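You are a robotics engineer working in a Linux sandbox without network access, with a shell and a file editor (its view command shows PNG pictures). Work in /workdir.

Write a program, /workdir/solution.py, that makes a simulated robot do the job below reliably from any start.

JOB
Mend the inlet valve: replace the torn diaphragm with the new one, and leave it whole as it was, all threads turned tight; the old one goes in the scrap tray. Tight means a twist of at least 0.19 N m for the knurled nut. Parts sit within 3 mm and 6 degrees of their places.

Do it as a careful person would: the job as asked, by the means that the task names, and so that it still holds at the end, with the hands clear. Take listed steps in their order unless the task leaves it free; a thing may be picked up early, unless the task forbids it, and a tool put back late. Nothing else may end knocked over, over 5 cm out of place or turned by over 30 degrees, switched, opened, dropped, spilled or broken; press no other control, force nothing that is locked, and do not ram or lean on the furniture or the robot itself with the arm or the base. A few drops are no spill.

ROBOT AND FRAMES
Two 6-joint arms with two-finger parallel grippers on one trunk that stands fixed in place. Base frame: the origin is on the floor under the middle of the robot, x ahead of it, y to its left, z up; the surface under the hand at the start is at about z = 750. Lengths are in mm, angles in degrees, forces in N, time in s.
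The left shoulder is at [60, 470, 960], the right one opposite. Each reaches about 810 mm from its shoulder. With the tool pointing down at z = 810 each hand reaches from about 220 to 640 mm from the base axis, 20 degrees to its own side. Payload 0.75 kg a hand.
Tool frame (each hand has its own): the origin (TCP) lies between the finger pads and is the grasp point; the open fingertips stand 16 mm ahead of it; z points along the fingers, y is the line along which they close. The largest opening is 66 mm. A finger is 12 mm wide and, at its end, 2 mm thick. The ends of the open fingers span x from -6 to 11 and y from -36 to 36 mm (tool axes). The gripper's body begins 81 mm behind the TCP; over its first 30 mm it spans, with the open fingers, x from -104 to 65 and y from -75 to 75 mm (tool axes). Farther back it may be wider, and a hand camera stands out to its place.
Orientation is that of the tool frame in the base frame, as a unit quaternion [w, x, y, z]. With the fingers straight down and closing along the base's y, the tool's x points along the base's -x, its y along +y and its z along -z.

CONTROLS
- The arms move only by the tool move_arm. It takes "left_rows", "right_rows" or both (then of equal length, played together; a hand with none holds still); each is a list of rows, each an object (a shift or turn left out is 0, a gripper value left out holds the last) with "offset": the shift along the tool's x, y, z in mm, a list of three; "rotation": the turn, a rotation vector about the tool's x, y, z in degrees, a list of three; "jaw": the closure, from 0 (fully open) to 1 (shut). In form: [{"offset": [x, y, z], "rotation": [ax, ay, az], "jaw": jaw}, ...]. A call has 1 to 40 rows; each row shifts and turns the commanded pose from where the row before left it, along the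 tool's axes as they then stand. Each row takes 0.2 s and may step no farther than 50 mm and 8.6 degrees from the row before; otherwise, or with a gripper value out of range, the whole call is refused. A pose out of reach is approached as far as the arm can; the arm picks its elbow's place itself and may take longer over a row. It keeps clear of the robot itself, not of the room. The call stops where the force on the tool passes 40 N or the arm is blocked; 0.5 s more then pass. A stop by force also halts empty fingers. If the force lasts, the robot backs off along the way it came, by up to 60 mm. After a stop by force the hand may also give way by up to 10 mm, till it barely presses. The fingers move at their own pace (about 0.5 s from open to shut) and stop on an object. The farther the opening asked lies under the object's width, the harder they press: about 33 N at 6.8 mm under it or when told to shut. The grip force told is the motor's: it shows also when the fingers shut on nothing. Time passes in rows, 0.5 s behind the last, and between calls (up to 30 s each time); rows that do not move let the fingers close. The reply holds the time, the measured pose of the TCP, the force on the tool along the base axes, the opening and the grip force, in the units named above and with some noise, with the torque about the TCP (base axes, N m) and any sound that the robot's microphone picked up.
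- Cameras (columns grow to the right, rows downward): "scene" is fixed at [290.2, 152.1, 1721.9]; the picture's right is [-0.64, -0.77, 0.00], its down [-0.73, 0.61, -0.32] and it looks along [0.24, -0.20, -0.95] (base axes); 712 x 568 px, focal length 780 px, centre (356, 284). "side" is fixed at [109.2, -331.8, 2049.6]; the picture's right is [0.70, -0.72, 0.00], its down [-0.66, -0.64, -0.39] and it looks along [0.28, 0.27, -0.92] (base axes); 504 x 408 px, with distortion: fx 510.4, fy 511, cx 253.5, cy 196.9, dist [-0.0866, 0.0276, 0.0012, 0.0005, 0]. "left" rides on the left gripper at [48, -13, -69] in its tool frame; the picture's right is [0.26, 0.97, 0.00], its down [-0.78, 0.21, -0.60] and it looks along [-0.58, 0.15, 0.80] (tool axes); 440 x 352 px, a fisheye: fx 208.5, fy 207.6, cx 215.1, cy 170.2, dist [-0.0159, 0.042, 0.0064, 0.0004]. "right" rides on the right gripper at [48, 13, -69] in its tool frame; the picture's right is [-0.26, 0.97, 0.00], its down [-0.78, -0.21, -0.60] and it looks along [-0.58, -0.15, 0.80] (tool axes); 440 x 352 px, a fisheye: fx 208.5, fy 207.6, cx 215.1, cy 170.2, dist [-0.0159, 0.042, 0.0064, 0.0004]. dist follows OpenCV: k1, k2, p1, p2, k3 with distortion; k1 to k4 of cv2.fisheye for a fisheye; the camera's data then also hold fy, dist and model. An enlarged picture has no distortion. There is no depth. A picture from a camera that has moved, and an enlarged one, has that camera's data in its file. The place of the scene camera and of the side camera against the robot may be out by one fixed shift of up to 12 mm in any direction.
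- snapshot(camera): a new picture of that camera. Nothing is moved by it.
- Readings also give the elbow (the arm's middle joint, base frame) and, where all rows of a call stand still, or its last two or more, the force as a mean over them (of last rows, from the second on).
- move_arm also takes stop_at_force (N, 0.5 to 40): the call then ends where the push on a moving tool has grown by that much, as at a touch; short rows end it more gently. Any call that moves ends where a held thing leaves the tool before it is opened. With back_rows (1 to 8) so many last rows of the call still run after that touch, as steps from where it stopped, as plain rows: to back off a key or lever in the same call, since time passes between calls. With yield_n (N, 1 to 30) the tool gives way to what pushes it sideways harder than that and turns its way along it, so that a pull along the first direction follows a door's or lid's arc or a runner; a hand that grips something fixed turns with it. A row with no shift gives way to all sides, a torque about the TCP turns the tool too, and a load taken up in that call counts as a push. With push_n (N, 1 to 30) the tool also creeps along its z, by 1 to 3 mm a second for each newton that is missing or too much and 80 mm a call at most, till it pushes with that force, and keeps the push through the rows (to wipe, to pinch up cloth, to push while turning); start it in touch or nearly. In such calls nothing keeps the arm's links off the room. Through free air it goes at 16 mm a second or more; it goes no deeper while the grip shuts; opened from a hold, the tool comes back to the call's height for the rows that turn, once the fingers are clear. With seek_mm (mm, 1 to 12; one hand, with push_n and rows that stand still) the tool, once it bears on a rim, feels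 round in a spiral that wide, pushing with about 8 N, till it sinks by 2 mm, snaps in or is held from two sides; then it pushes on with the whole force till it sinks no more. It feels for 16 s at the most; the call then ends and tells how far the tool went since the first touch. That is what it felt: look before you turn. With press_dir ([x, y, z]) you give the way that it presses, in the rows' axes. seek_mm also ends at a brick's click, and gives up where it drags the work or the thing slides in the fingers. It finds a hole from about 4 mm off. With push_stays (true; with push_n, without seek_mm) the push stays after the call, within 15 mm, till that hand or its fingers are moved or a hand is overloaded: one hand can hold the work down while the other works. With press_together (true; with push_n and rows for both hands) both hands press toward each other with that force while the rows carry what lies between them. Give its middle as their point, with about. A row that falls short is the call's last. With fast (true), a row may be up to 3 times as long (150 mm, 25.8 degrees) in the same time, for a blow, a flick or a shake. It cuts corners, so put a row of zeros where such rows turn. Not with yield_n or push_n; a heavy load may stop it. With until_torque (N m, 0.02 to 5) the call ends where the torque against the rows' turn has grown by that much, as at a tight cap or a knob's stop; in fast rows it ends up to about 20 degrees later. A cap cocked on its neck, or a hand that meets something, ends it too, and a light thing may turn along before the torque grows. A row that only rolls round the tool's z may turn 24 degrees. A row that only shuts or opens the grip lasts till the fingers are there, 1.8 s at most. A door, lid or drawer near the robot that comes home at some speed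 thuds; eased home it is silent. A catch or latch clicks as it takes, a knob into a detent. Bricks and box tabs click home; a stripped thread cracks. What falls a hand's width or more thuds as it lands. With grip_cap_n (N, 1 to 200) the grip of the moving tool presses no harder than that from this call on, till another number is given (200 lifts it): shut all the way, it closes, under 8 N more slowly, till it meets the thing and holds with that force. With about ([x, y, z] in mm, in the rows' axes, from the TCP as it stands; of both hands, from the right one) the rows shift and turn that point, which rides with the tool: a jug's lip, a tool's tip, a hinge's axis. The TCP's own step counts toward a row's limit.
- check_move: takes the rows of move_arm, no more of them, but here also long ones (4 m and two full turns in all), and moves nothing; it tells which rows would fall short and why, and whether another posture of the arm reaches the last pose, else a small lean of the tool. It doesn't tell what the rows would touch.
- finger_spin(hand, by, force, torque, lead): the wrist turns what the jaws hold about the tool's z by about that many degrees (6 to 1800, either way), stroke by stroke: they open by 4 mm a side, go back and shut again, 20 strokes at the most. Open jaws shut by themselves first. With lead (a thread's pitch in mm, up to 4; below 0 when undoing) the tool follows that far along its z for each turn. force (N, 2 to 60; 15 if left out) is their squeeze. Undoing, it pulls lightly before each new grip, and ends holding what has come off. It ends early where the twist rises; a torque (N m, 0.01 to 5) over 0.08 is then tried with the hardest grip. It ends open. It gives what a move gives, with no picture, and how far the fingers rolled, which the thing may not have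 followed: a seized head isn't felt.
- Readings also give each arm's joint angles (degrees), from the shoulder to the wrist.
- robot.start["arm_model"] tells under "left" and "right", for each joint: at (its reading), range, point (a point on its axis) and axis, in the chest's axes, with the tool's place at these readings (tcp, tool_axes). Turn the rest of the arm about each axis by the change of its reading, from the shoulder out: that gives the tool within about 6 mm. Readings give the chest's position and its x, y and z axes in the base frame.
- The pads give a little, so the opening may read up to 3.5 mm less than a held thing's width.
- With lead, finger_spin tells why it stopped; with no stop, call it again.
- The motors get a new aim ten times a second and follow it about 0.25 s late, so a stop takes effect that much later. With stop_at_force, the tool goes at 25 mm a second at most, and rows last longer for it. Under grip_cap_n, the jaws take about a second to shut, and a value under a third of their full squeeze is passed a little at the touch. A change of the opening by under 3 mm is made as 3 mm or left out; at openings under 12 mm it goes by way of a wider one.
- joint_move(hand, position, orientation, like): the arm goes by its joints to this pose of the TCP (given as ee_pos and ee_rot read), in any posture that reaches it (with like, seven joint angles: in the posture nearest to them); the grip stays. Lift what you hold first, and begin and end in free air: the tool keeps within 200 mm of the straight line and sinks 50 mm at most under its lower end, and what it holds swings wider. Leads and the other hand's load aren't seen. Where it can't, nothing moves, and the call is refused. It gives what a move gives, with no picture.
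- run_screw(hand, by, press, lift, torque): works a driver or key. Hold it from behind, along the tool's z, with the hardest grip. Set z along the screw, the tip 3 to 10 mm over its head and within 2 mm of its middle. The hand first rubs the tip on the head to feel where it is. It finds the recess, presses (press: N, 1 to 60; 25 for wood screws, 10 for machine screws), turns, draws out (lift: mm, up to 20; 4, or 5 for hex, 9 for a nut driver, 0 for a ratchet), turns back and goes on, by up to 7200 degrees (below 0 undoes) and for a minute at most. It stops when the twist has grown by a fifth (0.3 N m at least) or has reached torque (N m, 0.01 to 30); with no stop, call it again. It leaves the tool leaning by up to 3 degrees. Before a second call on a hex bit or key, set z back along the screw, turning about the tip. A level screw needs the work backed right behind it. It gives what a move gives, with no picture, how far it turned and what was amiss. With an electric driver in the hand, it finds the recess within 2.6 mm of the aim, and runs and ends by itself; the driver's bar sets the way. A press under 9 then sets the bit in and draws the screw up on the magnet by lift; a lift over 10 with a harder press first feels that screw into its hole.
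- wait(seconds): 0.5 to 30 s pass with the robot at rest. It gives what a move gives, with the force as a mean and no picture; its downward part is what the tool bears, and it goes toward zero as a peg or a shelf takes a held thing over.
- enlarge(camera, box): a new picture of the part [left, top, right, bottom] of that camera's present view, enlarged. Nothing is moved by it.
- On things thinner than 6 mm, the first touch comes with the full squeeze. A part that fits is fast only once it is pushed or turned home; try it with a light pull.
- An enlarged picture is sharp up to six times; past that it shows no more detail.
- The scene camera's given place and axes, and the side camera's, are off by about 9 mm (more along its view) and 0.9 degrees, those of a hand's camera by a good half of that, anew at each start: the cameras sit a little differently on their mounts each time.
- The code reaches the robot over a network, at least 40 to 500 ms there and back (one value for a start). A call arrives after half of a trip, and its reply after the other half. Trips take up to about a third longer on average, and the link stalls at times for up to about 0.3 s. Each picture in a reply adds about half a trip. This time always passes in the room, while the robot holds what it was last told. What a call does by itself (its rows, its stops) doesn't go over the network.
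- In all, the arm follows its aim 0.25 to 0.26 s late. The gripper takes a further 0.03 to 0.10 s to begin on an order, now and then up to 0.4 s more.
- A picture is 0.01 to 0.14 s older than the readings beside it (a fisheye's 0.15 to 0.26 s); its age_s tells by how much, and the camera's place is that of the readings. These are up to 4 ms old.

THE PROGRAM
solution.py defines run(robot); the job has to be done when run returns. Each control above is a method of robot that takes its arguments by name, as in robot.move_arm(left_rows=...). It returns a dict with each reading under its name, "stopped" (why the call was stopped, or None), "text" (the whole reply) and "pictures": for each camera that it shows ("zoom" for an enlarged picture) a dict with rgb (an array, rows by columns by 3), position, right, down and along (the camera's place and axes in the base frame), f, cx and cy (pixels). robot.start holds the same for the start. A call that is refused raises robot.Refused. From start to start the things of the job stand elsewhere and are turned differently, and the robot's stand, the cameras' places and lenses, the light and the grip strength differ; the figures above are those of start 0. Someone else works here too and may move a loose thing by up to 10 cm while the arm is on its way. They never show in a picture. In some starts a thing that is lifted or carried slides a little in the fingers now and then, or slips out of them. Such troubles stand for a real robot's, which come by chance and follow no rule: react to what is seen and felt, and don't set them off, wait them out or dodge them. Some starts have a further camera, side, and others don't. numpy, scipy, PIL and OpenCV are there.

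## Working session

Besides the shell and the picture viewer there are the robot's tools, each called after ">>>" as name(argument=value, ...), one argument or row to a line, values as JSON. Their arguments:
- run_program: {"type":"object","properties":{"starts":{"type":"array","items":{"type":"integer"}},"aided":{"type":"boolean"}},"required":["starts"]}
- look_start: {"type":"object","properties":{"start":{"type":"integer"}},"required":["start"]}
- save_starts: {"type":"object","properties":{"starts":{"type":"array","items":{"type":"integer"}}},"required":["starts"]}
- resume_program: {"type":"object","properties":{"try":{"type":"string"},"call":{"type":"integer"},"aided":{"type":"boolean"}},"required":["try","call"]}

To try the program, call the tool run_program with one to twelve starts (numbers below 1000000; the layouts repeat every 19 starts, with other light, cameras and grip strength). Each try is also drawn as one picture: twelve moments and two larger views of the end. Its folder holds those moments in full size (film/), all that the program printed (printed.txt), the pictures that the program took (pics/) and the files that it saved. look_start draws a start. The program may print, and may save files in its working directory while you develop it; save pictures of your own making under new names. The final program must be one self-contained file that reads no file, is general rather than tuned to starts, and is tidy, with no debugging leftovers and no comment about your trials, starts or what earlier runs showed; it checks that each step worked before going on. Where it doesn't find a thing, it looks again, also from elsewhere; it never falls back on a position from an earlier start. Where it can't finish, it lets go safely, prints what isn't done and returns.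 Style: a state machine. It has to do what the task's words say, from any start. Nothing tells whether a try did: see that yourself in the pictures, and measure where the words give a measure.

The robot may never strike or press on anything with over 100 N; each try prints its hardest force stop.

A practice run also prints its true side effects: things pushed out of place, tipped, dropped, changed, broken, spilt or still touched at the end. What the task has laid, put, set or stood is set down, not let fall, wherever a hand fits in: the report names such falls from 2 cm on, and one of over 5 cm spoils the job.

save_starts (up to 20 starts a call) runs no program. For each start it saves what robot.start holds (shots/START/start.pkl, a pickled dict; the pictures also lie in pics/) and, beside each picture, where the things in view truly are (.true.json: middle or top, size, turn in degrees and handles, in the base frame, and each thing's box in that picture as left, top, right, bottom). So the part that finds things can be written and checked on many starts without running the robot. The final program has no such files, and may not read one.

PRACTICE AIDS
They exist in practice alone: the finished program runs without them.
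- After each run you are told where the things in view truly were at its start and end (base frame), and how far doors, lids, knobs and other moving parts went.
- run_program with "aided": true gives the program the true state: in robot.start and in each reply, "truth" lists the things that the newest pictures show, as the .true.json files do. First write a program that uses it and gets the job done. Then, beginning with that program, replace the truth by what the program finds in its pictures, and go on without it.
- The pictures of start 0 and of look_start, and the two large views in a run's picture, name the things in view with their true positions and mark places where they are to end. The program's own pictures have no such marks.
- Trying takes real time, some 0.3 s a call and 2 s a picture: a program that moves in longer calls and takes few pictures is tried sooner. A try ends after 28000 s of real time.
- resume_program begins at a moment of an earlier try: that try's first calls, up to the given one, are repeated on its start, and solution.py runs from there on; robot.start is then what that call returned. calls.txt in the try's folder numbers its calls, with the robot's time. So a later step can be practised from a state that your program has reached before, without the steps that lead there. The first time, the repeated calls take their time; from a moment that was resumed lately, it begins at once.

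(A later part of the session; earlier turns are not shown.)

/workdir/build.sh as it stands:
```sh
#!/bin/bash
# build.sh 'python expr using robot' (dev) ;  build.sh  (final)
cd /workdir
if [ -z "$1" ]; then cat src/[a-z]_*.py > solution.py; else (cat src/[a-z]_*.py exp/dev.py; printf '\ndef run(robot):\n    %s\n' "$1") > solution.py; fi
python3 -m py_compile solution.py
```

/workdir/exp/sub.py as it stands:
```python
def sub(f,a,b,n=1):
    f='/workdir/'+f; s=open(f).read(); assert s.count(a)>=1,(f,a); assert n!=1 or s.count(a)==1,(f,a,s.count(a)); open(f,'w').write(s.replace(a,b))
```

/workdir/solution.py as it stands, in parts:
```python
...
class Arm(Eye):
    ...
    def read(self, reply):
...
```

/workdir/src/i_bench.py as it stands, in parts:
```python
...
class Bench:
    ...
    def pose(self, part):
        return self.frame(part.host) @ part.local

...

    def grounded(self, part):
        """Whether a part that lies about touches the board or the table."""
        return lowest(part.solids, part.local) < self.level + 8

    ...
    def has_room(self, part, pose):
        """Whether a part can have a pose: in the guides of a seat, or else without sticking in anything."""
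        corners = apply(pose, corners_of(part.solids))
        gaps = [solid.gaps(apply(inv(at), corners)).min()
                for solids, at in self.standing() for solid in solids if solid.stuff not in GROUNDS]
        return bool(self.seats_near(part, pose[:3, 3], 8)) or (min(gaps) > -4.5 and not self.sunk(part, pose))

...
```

```bash
cd /workdir && grep -n "def examine" -A62 src/k_hand.py && grep -n "def locate" -A50 src/l_job.py && grep -n "def bring" -A45 src/l_job.py
```

```text
152:    def examine(self, part, place, guesses=()):
153-        """Look closely, from several sides, whether a lost part lies at a place and how. Gives the best guess, or None."""
154-        arm, bench, sights = self.arm, self.bench, []
155-        for roll in SEARCH_ROLLS:
156-            self.face(place, 0, 0, roll + FRESH_ROLLS[part.losses % len(FRESH_ROLLS)], 200)
157-            guesses = guesses or bench.guesses(arm.snapshot(), part, place)
158-            if guesses:
159-                alive = [guess for guess in guesses if guess.sightings or guess.merit >= 0]
160-                arm.zoom(np.vstack([apply(guess.pose, corners_of(guess.pile[0])) for guess in alive]), 10)
161-                sights.append((arm.view, arm.camera, bench.scenery(arm)))
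162-            for guess in guesses:
163-                guess.test(*sights[-1])
164-            guesses = guesses if any(guess.sightings for guess in guesses) else []
165-        guesses = [guess for guess in guesses if guess.sightings]
166-        leaders = {lean_of(guess.pose) < 45 * DEG: guess for guess in sorted(guesses, key=lambda guess: guess.merit)}
167-        guesses += [guess.refined(sights) for guess in leaders.values()]
168-        guesses = [guess for guess in guesses if guess.trust > 0.53 and guess.merit > 62 and bench.has_room(part, guess.pose)]
169-        return max(guesses, key=lambda guess: guess.merit, default=None)
170-
171:    def examine_valve(self, part):
172-        """Look whether a lost part has come to rest on the valve, where it can lie any way. Gives the best guess, or None."""
173-        arm, bench = self.arm, self.bench
174-        middle, sights = apply(self.survey.valve, [0, 0, 75]), []
175-        for roll in SEARCH_ROLLS:
176-            self.face(middle, 0, 0, roll + FRESH_ROLLS[part.losses % len(FRESH_ROLLS)], 215)
177-            arm.zoom(apply(self.survey.valve, corners_of(VALVE_ROOM)))
178-            sights.append((arm.view, arm.camera, bench.scenery(arm)))
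179-        regions = [(middle, 75)] + [(stud - [0, 0, 30], 24) for stud in studs_of(self.survey.valve)]
180-        guesses = [Guess(part, pile, pose, spread(4, 4, 5, 7, 7, 7)) for pile in bench.piles(part)[:2]
181-                   for region in regions for pose in tumbled_poses(part, pile[0], sights, *region)]
182-        for sight, guess in itertools.product(sights, guesses):
183-            guess.test(*sight)
184-        poses = [guess.pose for guess in sorted(guesses, key=lambda guess: -guess.merit)[:5] if guess.merit > 10]
185-        places = [apply(pose, part.middle) for pose in poses]
186-        guesses = [Guess(part, pile, pose, spread(3, 3, 4, 7, 7, 7))
187-                   for pose, place in zip(poses, places) if apart(place, places[0]) < 30 for pile in bench.piles(part)]
188-        return self.examine(part, places[0], guesses) if guesses else None
189-
190-    def find_again(self, part):
191-        """Look how a part lies that may have toppled or slid a little."""
192-        self.bench.lose(part)
193-        guess = self.examine(part, apply(part.local, part.middle))
194-        if not guess:
195-            raise Trouble(f'the {part.name} has not stayed where it was')
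196-        self.bench.accept(guess)
197-
198-    def look(self, part, reach, lean, least=0.42):
199-        """Fit a part that is not in a hand; reach (mm) and lean (degrees) tell how unsure its pose is."""
200-        pose = self.bench.pose(part)
201-        doubt = spread(reach, reach, 1.5, lean, lean, 1.7 * reach if part.yaws or lean_of(pose) > 20 * DEG else 0.1)
202-        return self.bench.see_part(self.arm, part, part.own_doubt(pose, doubt), least)
203-
204-    def look_at(self, thing, reach):
205-        """Bring the pose of the valve, or of a pile of parts that lies about, up to date."""
206-        while isinstance(thing, Part) and thing.host is not None:
207-            thing = thing.host
208-        if thing is self.survey:
209-            if not self.bench.see_valve(self.arm):
210-                raise Trouble('the valve is not where it was')
211-        elif not (self.look(thing, reach, reach / 2, 0.6) or self.look(thing, 8.0, 3.0)):
212-            raise Trouble(f'the {thing.name} is not where it was', thing)
213-
214-    def look_at_load(self, part):
215-        """Find how a part lies in the fingers. It is taken to lie as it was gripped unless it has clearly slid."""
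216-        def fit_within(play, along):
217-            pose = self.bench.pose(part)
218-            pivot = adjoint(inv(pose) @ self.arm.tool @ shift(x=2, z=PINCH))
219-            doubt = pivot @ spread(0.8 * play, 0.5, along, 0.7, 1.5 * play, 1.5 if part.yaws else 0.1) @ pivot.T
220-            return self.bench.fit(self.arm, part, pose, doubt, new_view=play == 1), doubt
221-
222-        part.local = self.gripped
223-        near, doubt = fit_within(1, 0.5)
224-        slid = to_vector(inv(self.gripped) @ near.pose)
225-        stays = near.share > 0.4 and near.count > 25 and slid @ np.linalg.solve(doubt, slid) < 12
226-        clearly = max(near.share + 0.25, 0.7)
227-        for along, least in ((4.5, clearly), (2.0, clearly if stays else 0.4)):
228-            far = fit_within(4, along)[0] if least < 1 else near
229-            if far.share > least and far.count > 25:
230-                self.gripped = part.local = far.pose
231-                return
232-        part.local = near.pose if stays else self.gripped
233-
298:    def locate(self, findings):
299-        """Go on seeking till a lost part shows beyond doubt, or else take the best guess. Tells whether there was one."""
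300-        guesses = []
301-        for guess in filter(None, findings):
302-            guesses.append(guess)
303-            if guess.trust > 0.7 and guess.merit > np.clip(5 * guess.part.size, 70, 130):
304-                break
305-        if guesses:
306-            self.bench.accept(max(guesses, key=lambda guess: guess.merit))
307-        return bool(guesses)
308-
309-    # ---- when something goes wrong
310-
311-    def withdraw(self, hand):
312-        """Take a hand off whatever it touches, unless it still holds its load."""
313-        arm, part = hand.arm, self.bench.held_by(hand.arm)
314-        if part and hand.holds(part):
315-            return
316-        if part:
317-            self.bench.lose(part)
318-        arm.relax()
319-        arm.open_to(min(max(arm.opening + 12, 38), FULL_OPENING) if arm.opening > 20 else 26)
320-        arm.rise(arm.tool[2, 3] + 25, 6.0)
321-
322-    def trail(self, part):
323-        """Seek a lost part at its seat and on the valve if it was near them, then round its last place, then everywhere."""
324-        bench = self.bench
325-        place = np.r_[part.local[:2, 3], bench.support(part.local[:3, 3])]
326-        if bench.seats_near(part, place):
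327-            yield from self.examined(part, [place])
328-        if apart(place, self.survey.valve[:3, 3]) < 130:
329-            yield self.use(self.worker).examine_valve(part)
330-        near = self.nearest(place).scan(place)
331-        yield from self.examined(part, self.ground.strays(near, part)[:3])
332-        yield from self.examined(part, self.leads(part, near, place, 220, 3))
333-        wide = self.overview()
334-        yield from self.examined(part, self.ground.strays(near + wide, part)[:4])
335-        yield from self.examined(part, self.leads(part, wide, bench.board[:3, 3], 420, 4))
336-        yield self.use(self.worker).examine_valve(part)
337-
338-    def recover(self):
339-        """The state after any trouble: get the hand clear and its view free, and find the valve and what is lost again."""
340-        bench, hand = self.bench, self.active
341-        self.withdraw(hand)
342-        if self.home is None:
343-            return self.interrupted
344-        load = bench.held_by(hand.arm)
345-        slim = load in (bench.plunger, bench.spring) and hand is self.worker   # these stay in the hand if they are upright
346-        if load and not (slim and lean_of(hand.tool_for(load, DOWN)) < 6 * DEG):
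347-            hand.set_down(load, self.spot_for(load, hand is self.helper))
348-        before = self.survey.valve
79:    def bring_near(self):
80-        self.bring(self.bench.new, self.worker, self.station)
81-        self.reach_valve()
82-        bench = self.bench
83-        for part in [bench.old, bench.yoke, bench.bonnet, bench.coil] + bench.nuts:
84-            self.spot_for(part, part is bench.old and self.worker.arm.name == 'right')
85-        return 'take_off_nuts'
86-
87-    def take_off_nuts(self):
88-        for nut in self.bench.nuts:
89-            if nut.host is self.survey:
90-                self.reach_valve()
91-                self.use(self.worker).unscrew(nut)
92-            self.lay_aside(nut)
93-        return 'strip'
94-
95-    def strip(self):
96-        for part in (self.bench.yoke, self.bench.coil, self.bench.bonnet):
97-            self.lay_aside(part)
98-        return 'check_spring'
99-
100-    def check_spring(self):
101-        """The spring can come up caught in the bonnet's tube. It then drops out under the bonnet, or else goes back with it."""
102-        bench, spring, bonnet = self.bench, self.bench.spring, self.bench.bonnet
103-        if spring.host is bench.plunger and not self.use(self.worker).sees_spring():
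104-            spring.host, spring.local = bonnet, np.eye(4)
105-        if spring.host is bonnet and self.failures.get(self.state, 0) < 3:
106-            bench.lose(spring)
107-            self.ground.spots[spring] = spring.local
108-            self.use(self.worker).pick(bonnet)
109-            self.worker.set_down(bonnet, self.spot_for(bonnet))
110-            raise Trouble('the spring is not on the plunger')
111-        return 'move_plunger'
112-
113-    def move_plunger(self):
114-        hand, plunger, spring, new = self.worker, self.bench.plunger, self.bench.spring, self.bench.new
115-        if spring.host is hand.arm and lean_of(self.bench.pose(plunger)) > 6 * DEG:
116-            hand.set_down(spring, self.spot_for(spring))
117-        if spring.host is hand.arm:
118-            hand.fit_in(spring, plunger, 0)
119-        if plunger.host is hand.arm and new.host is None and not hand.has_at_hand(new):
120-            hand.set_down(plunger, self.spot_for(plunger))
121-        if plunger.host is not hand.arm and not plunger.sits_on(new):
122-            self.use(hand).face(self.bench.pose(new)[:3, 3], 0, 0, 0, 170)
123-            hand.look_at(new, 4.0)
124-            for part in (new, plunger):
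--
220:    def bring(self, part, hand, valve=None):
221-        """See to it that a part that lies about stands upright and at hand; the other arm passes it on if need be."""
222-        if part.host is not None or hand.has_at_hand(part, valve):
223-            return
224-        shared = self.ground.best_spot(part, [other.arm for other in self.hands], [self.station, self.survey.valve])
225-        for _ in range(5):
226-            if part is self.bench.yoke and abs(part.local[2, 1]) > 0.87 and self.bench.grounded(part):
227-                self.nearest(part.local[:3, 3]).lay_flat(part)
228-            pinches = {other: other.best_pinch(part) for other in ([hand] if shared is None else self.hands)}
229-            mover = min(pinches, key=lambda other: pinches[other][0] + 1.5 * (other is not hand))
230-            if pinches[mover][1] is None:
231-                self.make_room(part)
232-                continue
233-            spot = self.ground.reserve(part, {hand.arm, mover.arm}, [self.station, self.survey.valve])
234-            self.use(mover).pick(part, pinches[mover][1])
235-            mover.set_down(part, spot)
236-            if lean_of(part.local) < 20 * DEG:
237-                return
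238-        raise Trouble(f'the {part.name} does not come upright')
239-
240-    def make_room(self, part):
241-        """Slide the valve away from a part that lies too close by it, unless the part would ride along."""
242-        here, target = self.survey.valve[:3, 3], self.ground.slide_from(part, self.worker.arm)
243-        if not self.bench.grounded(part) or apart(part.local[:3, 3], here) > 170 or apart(target[:3, 3], here) < 12:
244-            raise Trouble(f'no hand gets at the {part.name}', part)
245-        self.use(self.worker).drag(target)
246-        self.worker.find_again(part)
247-
248-    def reach_valve(self):
249-        """Slide the valve to where the working arm gets straight down on both nuts, unless it is there."""
250-        hand = self.worker
251-        for _ in range(3):
252-            self.station = self.ground.slide_for(hand.arm)
253-            if apart(self.station[:3, 3], self.survey.valve[:3, 3]) < 8 + 3 * self.failures.get(self.state, 0):
254-                return
255-            part = self.bench.held_by(hand.arm)
256-            if part:
257-                hand.set_down(part, self.spot_for(part))
258-            self.use(hand).drag(self.station)
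259-
260-    def tray_spot(self, hand):
261-        """A place in the tray, in its frame, that a hand gets straight down on; None where there is none."""
262-        bench = self.bench
263-        choices = [(min(hand.effort(levelled(bench.tray.local @ spot) @ hand.grasp_on(bench.old, yaw)) for yaw in ANY_TURN)
264-                    + abs(spot[0, 3]) / 30, spot) for spot in (shift(x, 0, 4) for x in (0, -20, 20))]
265-        cost, spot = min(choices, key=lambda choice: choice[0])
```

```bash
cd /workdir && sed -n 1,125p src/i_bench.py; nproc; uptime
```

```text
# ---------------------------------------------------------------- what lies where

class Part:
    """A loose thing. It rides on its host (the survey's valve, an arm's camera, another part or None) at local."""

    def __init__(self, name, solids, seat=None, entry=0.0, grasp=0.0, opening=0, width=0.0,
                 yaws=None, squeeze=200, thread=0.0, tilts=()):
        self.name, self.solids = name, solids
        self.seat = seat                            # its pose on what it belongs on
        self.entry = entry                          # how high over its seat it meets its guides
        self.grasp = grasp                          # the TCP's height over its foot
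        self.opening, self.width = opening, width   # the jaws' opening before and in the grip
        self.yaws = yaws                            # the hand's turns on it in degrees; None for a round part
        self.squeeze = squeeze                      # the cap on the grip's force
        self.thread = thread                        # how high over its seat it comes off its thread
        self.holders = []                           # the hosts on which it has a seat
        self.host, self.local = None, np.eye(4)
        self.origin = None                          # its host and its pose on that before it was lifted or lost
        self.lost, self.losses = True, 0
        self.seated = True                          # only then does it count as a piece of its host's model
        self.radius = radius_of(solids)
        self.middle = (corners_of(solids).min(0) + corners_of(solids).max(0)) / 2
        self.size = np.linalg.norm(corners_of(solids) - self.middle, axis=1).max()
        self.swing = 180 if solids is COIL else 90 if yaws else 0   # the turns that tell its poses apart
        rests = [resting(solids, np.radians(tilt)) for tilt in ((0, 0), *tilts)]
        self.rests = [shift(*-apply(rest, self.middle)[:2]) @ rest for rest in rests]   # upright, and toppled by its tilts

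    def own_doubt(self, pose, doubt):
        """A covariance of the part's pose, brought from base axes about its middle into its own frame."""
        pivot = adjoint(inv(pose) @ shift(*apply(pose, self.middle)))
        return pivot @ doubt @ pivot.T

    def sits_on(self, host):
        return self.host is host and self.seated

    def judge_seat(self):
        """Whether it was seen in its seat or on its thread. If so it is taken to lie just there, as there is little play."""
        miss = inv(self.seat) @ self.local
        height = np.clip(miss[2, 3], 0, self.thread)
        self.seated = (np.hypot(*miss[:2, 3]) < 3.2 and abs(miss[2, 3] - height) < 2.6 and lean_of(miss) < 5.5 * DEG
                       and (not self.yaws or abs(yaw_of(miss)) < 4.5 * DEG))
        if self.seated:
            self.local = self.seat @ upright(0, 0, height, yaw_of(miss))
        return self.seated


def ends_swapped(view, pose):
    """A nut is bored from below only. Gives 1 where the end in view belies a pose, -1 where it agrees, 0 where none shows."""
    facing = unit(inv(pose @ shift(z=6.6))[:3, 3])[2]
    rings = corners_of([disc('any', radius, 13.25 * (facing > 0)) for radius in (2, 3, 4, 7)])
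    *inner, outer = log_colour(view.colours(view.project(apply(pose, rings)).reshape(4, -1, 2)))
    bored = np.mean(np.any((inner < outer.min(0) - 0.12) | (inner > outer.max(0) + 0.12), axis=2)) > 0.25
    return 0 if abs(facing) < 0.22 else 1 if bored == (facing > 0) else -1


class Guess:
    """A way in which a lost part may lie, and how that has fared in the views so far."""

    def __init__(self, part, pile, pose, doubt, credit=0):
        self.part, self.pile = part, pile     # its solids with what may still ride on it, and the rider that would be missing
        self.pose, self.doubt = pose, part.own_doubt(pose, doubt)
        self.credit = credit                  # its merit before any view
        self.tests, self.sightings = {}, {}   # by view: its fit, and whether the part's ends look swapped in it

    @property
    def merit(self):
        return self.credit + sum(fit.count - fit.missed for fit in self.tests.values())

    @property
    def trust(self):
        """The share of the outline that was found in the two best views."""
        return sum(sorted(self.tests[view].share for view in self.sightings)[-2:]) / 2

    def test(self, view, camera, scenery):
        solids = self.pile[0]
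        fit = fit_model(view, solids, inv(camera) @ self.pose, self.doubt, scenery)
        if not self.sightings:
            fit = max(fit, fit_model(view, solids, fit.pose, self.doubt / 2, scenery), key=lambda f: f.count)
        self.tests[view] = fit
        if fit.share > 0.45 and fit.count > (12 if fit.share > 0.7 else 25):
            self.sightings[view] = ends_swapped(view, fit.pose) if solids is NUT else 0
            tilt = to_vector(inv(self.pose) @ camera @ fit.pose)[3:]
            clearest = fit.share >= max(self.tests[other].share for other in self.sightings)
            if clearest or tilt @ np.linalg.solve(self.doubt[3:, 3:], tilt) < 9:   # a poorer view doesn't overrule a better one
                self.pose = camera @ fit.pose
                self.doubt = np.linalg.inv(fit.info / 4 + np.linalg.inv(self.doubt)) + spread(1.5, 1.5, 1.5, 2, 2, 2)

    def refined(self, sights):
        """This guess, or one that leans away from it and fits the views clearly better."""
        middle, best = shift(*apply(self.pose, self.part.middle)), self
        for way in np.arange(0, 360, 60) * DEG:
            pose = middle @ turn(0.4 * np.cos(way), 0.4 * np.sin(way)) @ inv(middle) @ self.pose
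            guess = Guess(self.part, self.pile, pose, spread(2, 2, 3, 8, 8, 6), self.credit)
            for sight in sights + sights:
                guess.test(*sight)
            best = guess if guess.merit > max(best.merit, self.merit + 60) else best
        return best


class Bench:
    """The valve, its parts and the things round it, and the looks that keep their poses up to date."""

    def __init__(self, survey):
        self.survey = survey
        self.board = None
        self.tray = Part('scrap tray', TRAY, yaws=(0, 180))
        self.nuts = [Part('knurled nut', NUT, shift(x, 0, 102.3), 11.7, 20.2, 38, 23.8, thread=THREAD, tilts=[(0, 90)])
                     for x in (-STUD, STUD)]
        self.yoke = Part('yoke', YOKE, shift(z=94.5), 19.5, 18.4, 46, 28.8, (0, 180), tilts=[(90, 0)])
        self.coil = Part('coil', COIL, shift(z=65), 39, 31, 54, 40, (45, 135), tilts=[(20, 88), (20, -88), (0, 180)])
        self.bonnet = Part('bonnet', BONNET, shift(z=42), 72, 53, 36, 19, (0, 180), tilts=[(105, 0), (0, 125)])
        self.ring = Part('spacer ring', RING, shift(z=14), 48, 18.4, 52, 37, tilts=[(0, 90)])
        self.spring = Part('spring', SPRING, shift(z=26.5), 7, 19, 26, 10.9, tilts=[(0, 90)])
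        self.plunger = Part('plunger', PLUNGER, shift(z=13.6), 8, 27, 26, 10.4, tilts=[(0, 90)])
        self.old, self.new = (Part(name, diaphragm_solids(stuff), shift(z=30.4), 10.4, 28, 30, 16, squeeze=16, tilts=[(0, 119)])
                              for name, stuff in (('torn diaphragm', 'brown'), ('new diaphragm', 'blue')))
        self.upper = self.nuts + [self.yoke, self.coil, self.bonnet]
        self.stack = [self.new, self.bonnet, self.ring, self.coil, self.yoke]   # in the order in which they go on
        self.parts = [self.ring, self.spring, self.plunger, self.old, self.new] + self.upper + [self.tray]   # riders first
        for part in self.upper + [self.old, self.new]:
            part.holders = [survey]
        self.plunger.holders, self.spring.holders, self.ring.holders = [self.old, self.new], [self.plunger], [self.bonnet]
        for part in self.upper + [self.ring, self.spring, self.plunger, self.old]:
2
 14:26:46 up 17:32,  0 users,  load average: 0.32, 0.12, 0.03
```

```bash
cd /workdir && grep -n "def guesses" -A32 src/i_bench.py; grep -n "def has_room" -A22 src/i_bench.py; grep -n "\.rests" src/*.py; ls -t exp | head -5; ls /tmp/*.py | tail
```

```text
329:    def guesses(self, snapshot, part, place):
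330-        """The ways in which a part may lie near a place: as the picture suggests, or in the guides of a seat."""
331-        levels = {max(round(self.support(place) - self.level), 0), 0}
332-        matches = [match for rest in part.rests for level in levels
333-                   for match in self.matches(snapshot, part, rest, np.r_[place[:2], self.level + level - 3], 40)]
334-        starts = [(pose, spread(4, 4, 5, 7, 7, 7)) for _, pose in sorted(matches, key=lambda match: -match[0])[:8]]
335-        for seat in self.seats_near(part, place):
336-            seat = seat @ turn(z=yaw_of(inv(seat) @ part.local))
337-            starts += [(shift(z=height) @ seat, spread(1.5, 1.5, 3, 4, 4, 6), 35) for height in np.linspace(0, part.entry, 3)]
338-        return [Guess(part, pile, *start) for start in starts for pile in self.piles(part)]
339-
340-    def accept(self, guess):
341-        """Note where a lost part has been found, and on what."""
342-        part, pose, gone = guess.part, guess.pose, guess.pile[1]
343-        if sum(guess.sightings.values()) > 0 or (part is self.yoke and pose[2, 2] < 0):   # the yoke's faces are alike
344-            pose = pose @ shift(*2 * part.middle) @ DOWN
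345-        if part.swing == 90 and abs(yaw_of(inv(part.local) @ pose)) > np.pi / 2:
346-            pose = pose @ turn(z=np.pi)
347-        part.local, part.lost = pose, False
348-        for host in part.holders:
349-            miss = inv(self.frame(host) @ part.seat) @ pose
350-            if np.hypot(*miss[:2, 3]) < 5 and -5 < miss[2, 3] < part.entry - 2 and lean_of(miss) < 20 * DEG:
351-                self.hand_over(part, host)
352-                part.judge_seat()
353-        if part is self.old and outside(self.tray.local, TRAY_HALF, apply(pose, part.middle)) < -15:
354-            self.hand_over(part, self.tray)
355-        if gone:
356-            self.lose(gone)
298:    def has_room(self, part, pose):
299-        """Whether a part can have a pose: in the guides of a seat, or else without sticking in anything."""
300-        corners = apply(pose, corners_of(part.solids))
301-        gaps = [solid.gaps(apply(inv(at), corners)).min()
302-                for solids, at in self.standing() for solid in solids if solid.stuff not in GROUNDS]
303-        return bool(self.seats_near(part, pose[:3, 3], 8)) or (min(gaps) > -4.5 and not self.sunk(part, pose))
304-
305-    def matches(self, snapshot, part, rest, place, reach):
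306-        """The scores and poses of what looks like a part in one of its rests, level with a place and within reach of it."""
307-        swing = part.swing if abs(rest[2, 2]) > 0.99 else 180
308-        models = [[solid.moved(rest) for solid in solids] for solids, _ in self.piles(part)[:2]]
309-        return [(score, pose @ rest) for solids in models
310-                for score, pose in snapshot.likely_poses(solids, shift(*place), reach, swing, 3)]
311-
312-    def suspects(self, snapshot, part, rest, place, reach):
313-        """The scores and places of those matches that no known thing of the same stuff accounts for."""
314-        eye = snapshot.camera[:3, 3]
315-        for score, pose in self.matches(snapshot, part, rest, np.r_[place[:2], self.level], reach):
316-            ray = apply(pose, part.middle) - eye
317-            (height,), (stuff,) = self.meets(eye, [ray])
318-            if STUFF_NAMES[stuff] != part.solids[0].stuff:
319-                yield score, eye + ray * (1 + (height - self.level) / ray[2])
320-
src/e_perch.py:60:    rots = rots[rots[:, 2, 2] > min(0, *(rest[2, 2] for rest in part.rests)) - 0.1][:2500 * brood]
src/i_bench.py:28:        self.rests = [shift(*-apply(rest, self.middle)[:2]) @ rest for rest in rests]   # upright, and toppled by its tilts
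src/i_bench.py:332:        matches = [match for rest in part.rests for level in levels
src/l_job.py:287:        for rests, most in ((part.rests[:1], count // 2), (part.rests, count)):
dev.py
why2.py
perch3.py
perch2.py
why.py
/tmp/cmp.py
/tmp/e.py
/tmp/ed.py
/tmp/fix1.py
/tmp/fix2.py
/tmp/fix3.py
/tmp/fix4.py
/tmp/lag.py
/tmp/odd.py
/tmp/t.py
```

```bash
cd /workdir && cat > /tmp/fix5.py <<'EOF'
exec(open('exp/sub.py').read())
sub('src/i_bench.py', '''    def grounded(self, part):
''', '''    def on_edge(self, part, pose):
        """Whether a pose is that of the yoke standing on its long edge. It then shows little, so much else looks like it."""
        return part is self.yoke and abs(pose[2, 1]) > 0.87

    def grounded(self, part):
''')
sub('src/k_hand.py', '''        guesses = [guess for guess in guesses if guess.trust > 0.53 and guess.merit > 62 and bench.has_room(part, guess.pose)]
''', '''        guesses = [guess for guess in guesses if guess.merit > (125 if bench.on_edge(part, guess.pose) else 62)]
        guesses = [guess for guess in guesses if guess.trust > 0.53 and bench.has_room(part, guess.pose)]
''')
sub('src/l_job.py', "if part is self.bench.yoke and abs(part.local[2, 1]) > 0.87 and self.bench.grounded(part):", "if self.bench.on_edge(part, part.local) and self.bench.grounded(part):")
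EOF
python3 /tmp/fix5.py && ./build.sh "drive(begin(robot))" && timeout 300 python3 exp/mock.py 3 | tail -5; ./build.sh && python3 exp/unused.py; awk 'length>130' solution.py | wc -l; cp solution.py final_081.py; rm -rf old_src_081; cp -r src old_src_081; diff final_077.py solution.py
```

```text
The valve is mended, its nuts took 0.35 and 0.35 N m, and the torn diaphragm lies in the scrap tray. @744
mock 3 t 1102 calls 744
unused local note_pose picture
2695 lines; longest 130
['    def is_open(self, place):', '        return [patch.mean(0) for patch in patches if len(patch) > 5 and self.is_open(patch.mean(0))]', '                if len(places) < most and self.ground.is_open(place) and all(apart(place, other) > 30 for other in places):']
0
1205c1205
<         self.yoke = Part('yoke', YOKE, shift(z=94.5), 19.5, 18.4, 46, 28.8, (0, 180))
---
>         self.yoke = Part('yoke', YOKE, shift(z=94.5), 19.5, 18.4, 46, 28.8, (0, 180), tilts=[(90, 0)])
1302a1303,1310
>     def on_edge(self, part, pose):
>         """Whether a pose is that of the yoke standing on its long edge. It then shows little, so much else looks like it."""
>         return part is self.yoke and abs(pose[2, 1]) > 0.87
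> 
>     def grounded(self, part):
>         """Whether a part that lies about touches the board or the table."""
>         return lowest(part.solids, part.local) < self.level + 8
> 
1778c1786,1787
<         guesses = [guess for guess in guesses if guess.trust > 0.53 and guess.merit > 62 and bench.has_room(part, guess.pose)]
---
>         guesses = [guess for guess in guesses if guess.merit > (125 if bench.on_edge(part, guess.pose) else 62)]
>         guesses = [guess for guess in guesses if guess.trust > 0.53 and bench.has_room(part, guess.pose)]
2020a2030,2048
>     def lay_flat(self, plate):
>         """Tip a plate that stands on its long edge onto its face, with a slow push of the shut fingers."""
>         arm = self.arm
> 
>         def tool(past, side, yaw):
>             place = apply(plate.local, plate.middle) + [0, 0, 22] + past * side * unit(plate.local[:3, 2] * [1, 1, 0])
>             return arm.eased(upright(*place, yaw) @ DOWN)
> 
>         def cost(push):
>             return sum(self.effort(pose) + self.crowding(pose, 0) for pose in (tool(past, *push) for past in (-19, 19, 40)))
> 
>         push = self.handiest(list(itertools.product((1, -1), ANY_TURN)), cost)
>         self.go_over(tool(-19, *push), 0)
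>         arm.step_to(arm.eased(shift(z=30) @ tool(-19, *push)))
>         if np.linalg.norm(arm.settle(tool(-19, *push), 2.0, 2.0, 5)) > 5:
>             raise Trouble(f'the hand does not get down beside the {plate.name}', plate)
>         arm.step_to(tool(16, *push), 3.0)
>         self.find_again(plate)
> 
2487a2516,2517
>             if self.bench.on_edge(part, part.local) and self.bench.grounded(part):
>                 self.nearest(part.local[:3, 3]).lay_flat(part)
2503,2504c2533
<         beside = apart(part.local[:3, 3], here) < 170 and lowest(part.solids, part.local) < self.bench.level + 8
<         if not beside or apart(target[:3, 3], here) < 12:
---
>         if not self.bench.grounded(part) or apart(part.local[:3, 3], here) > 170 or apart(target[:3, 3], here) < 12:
```

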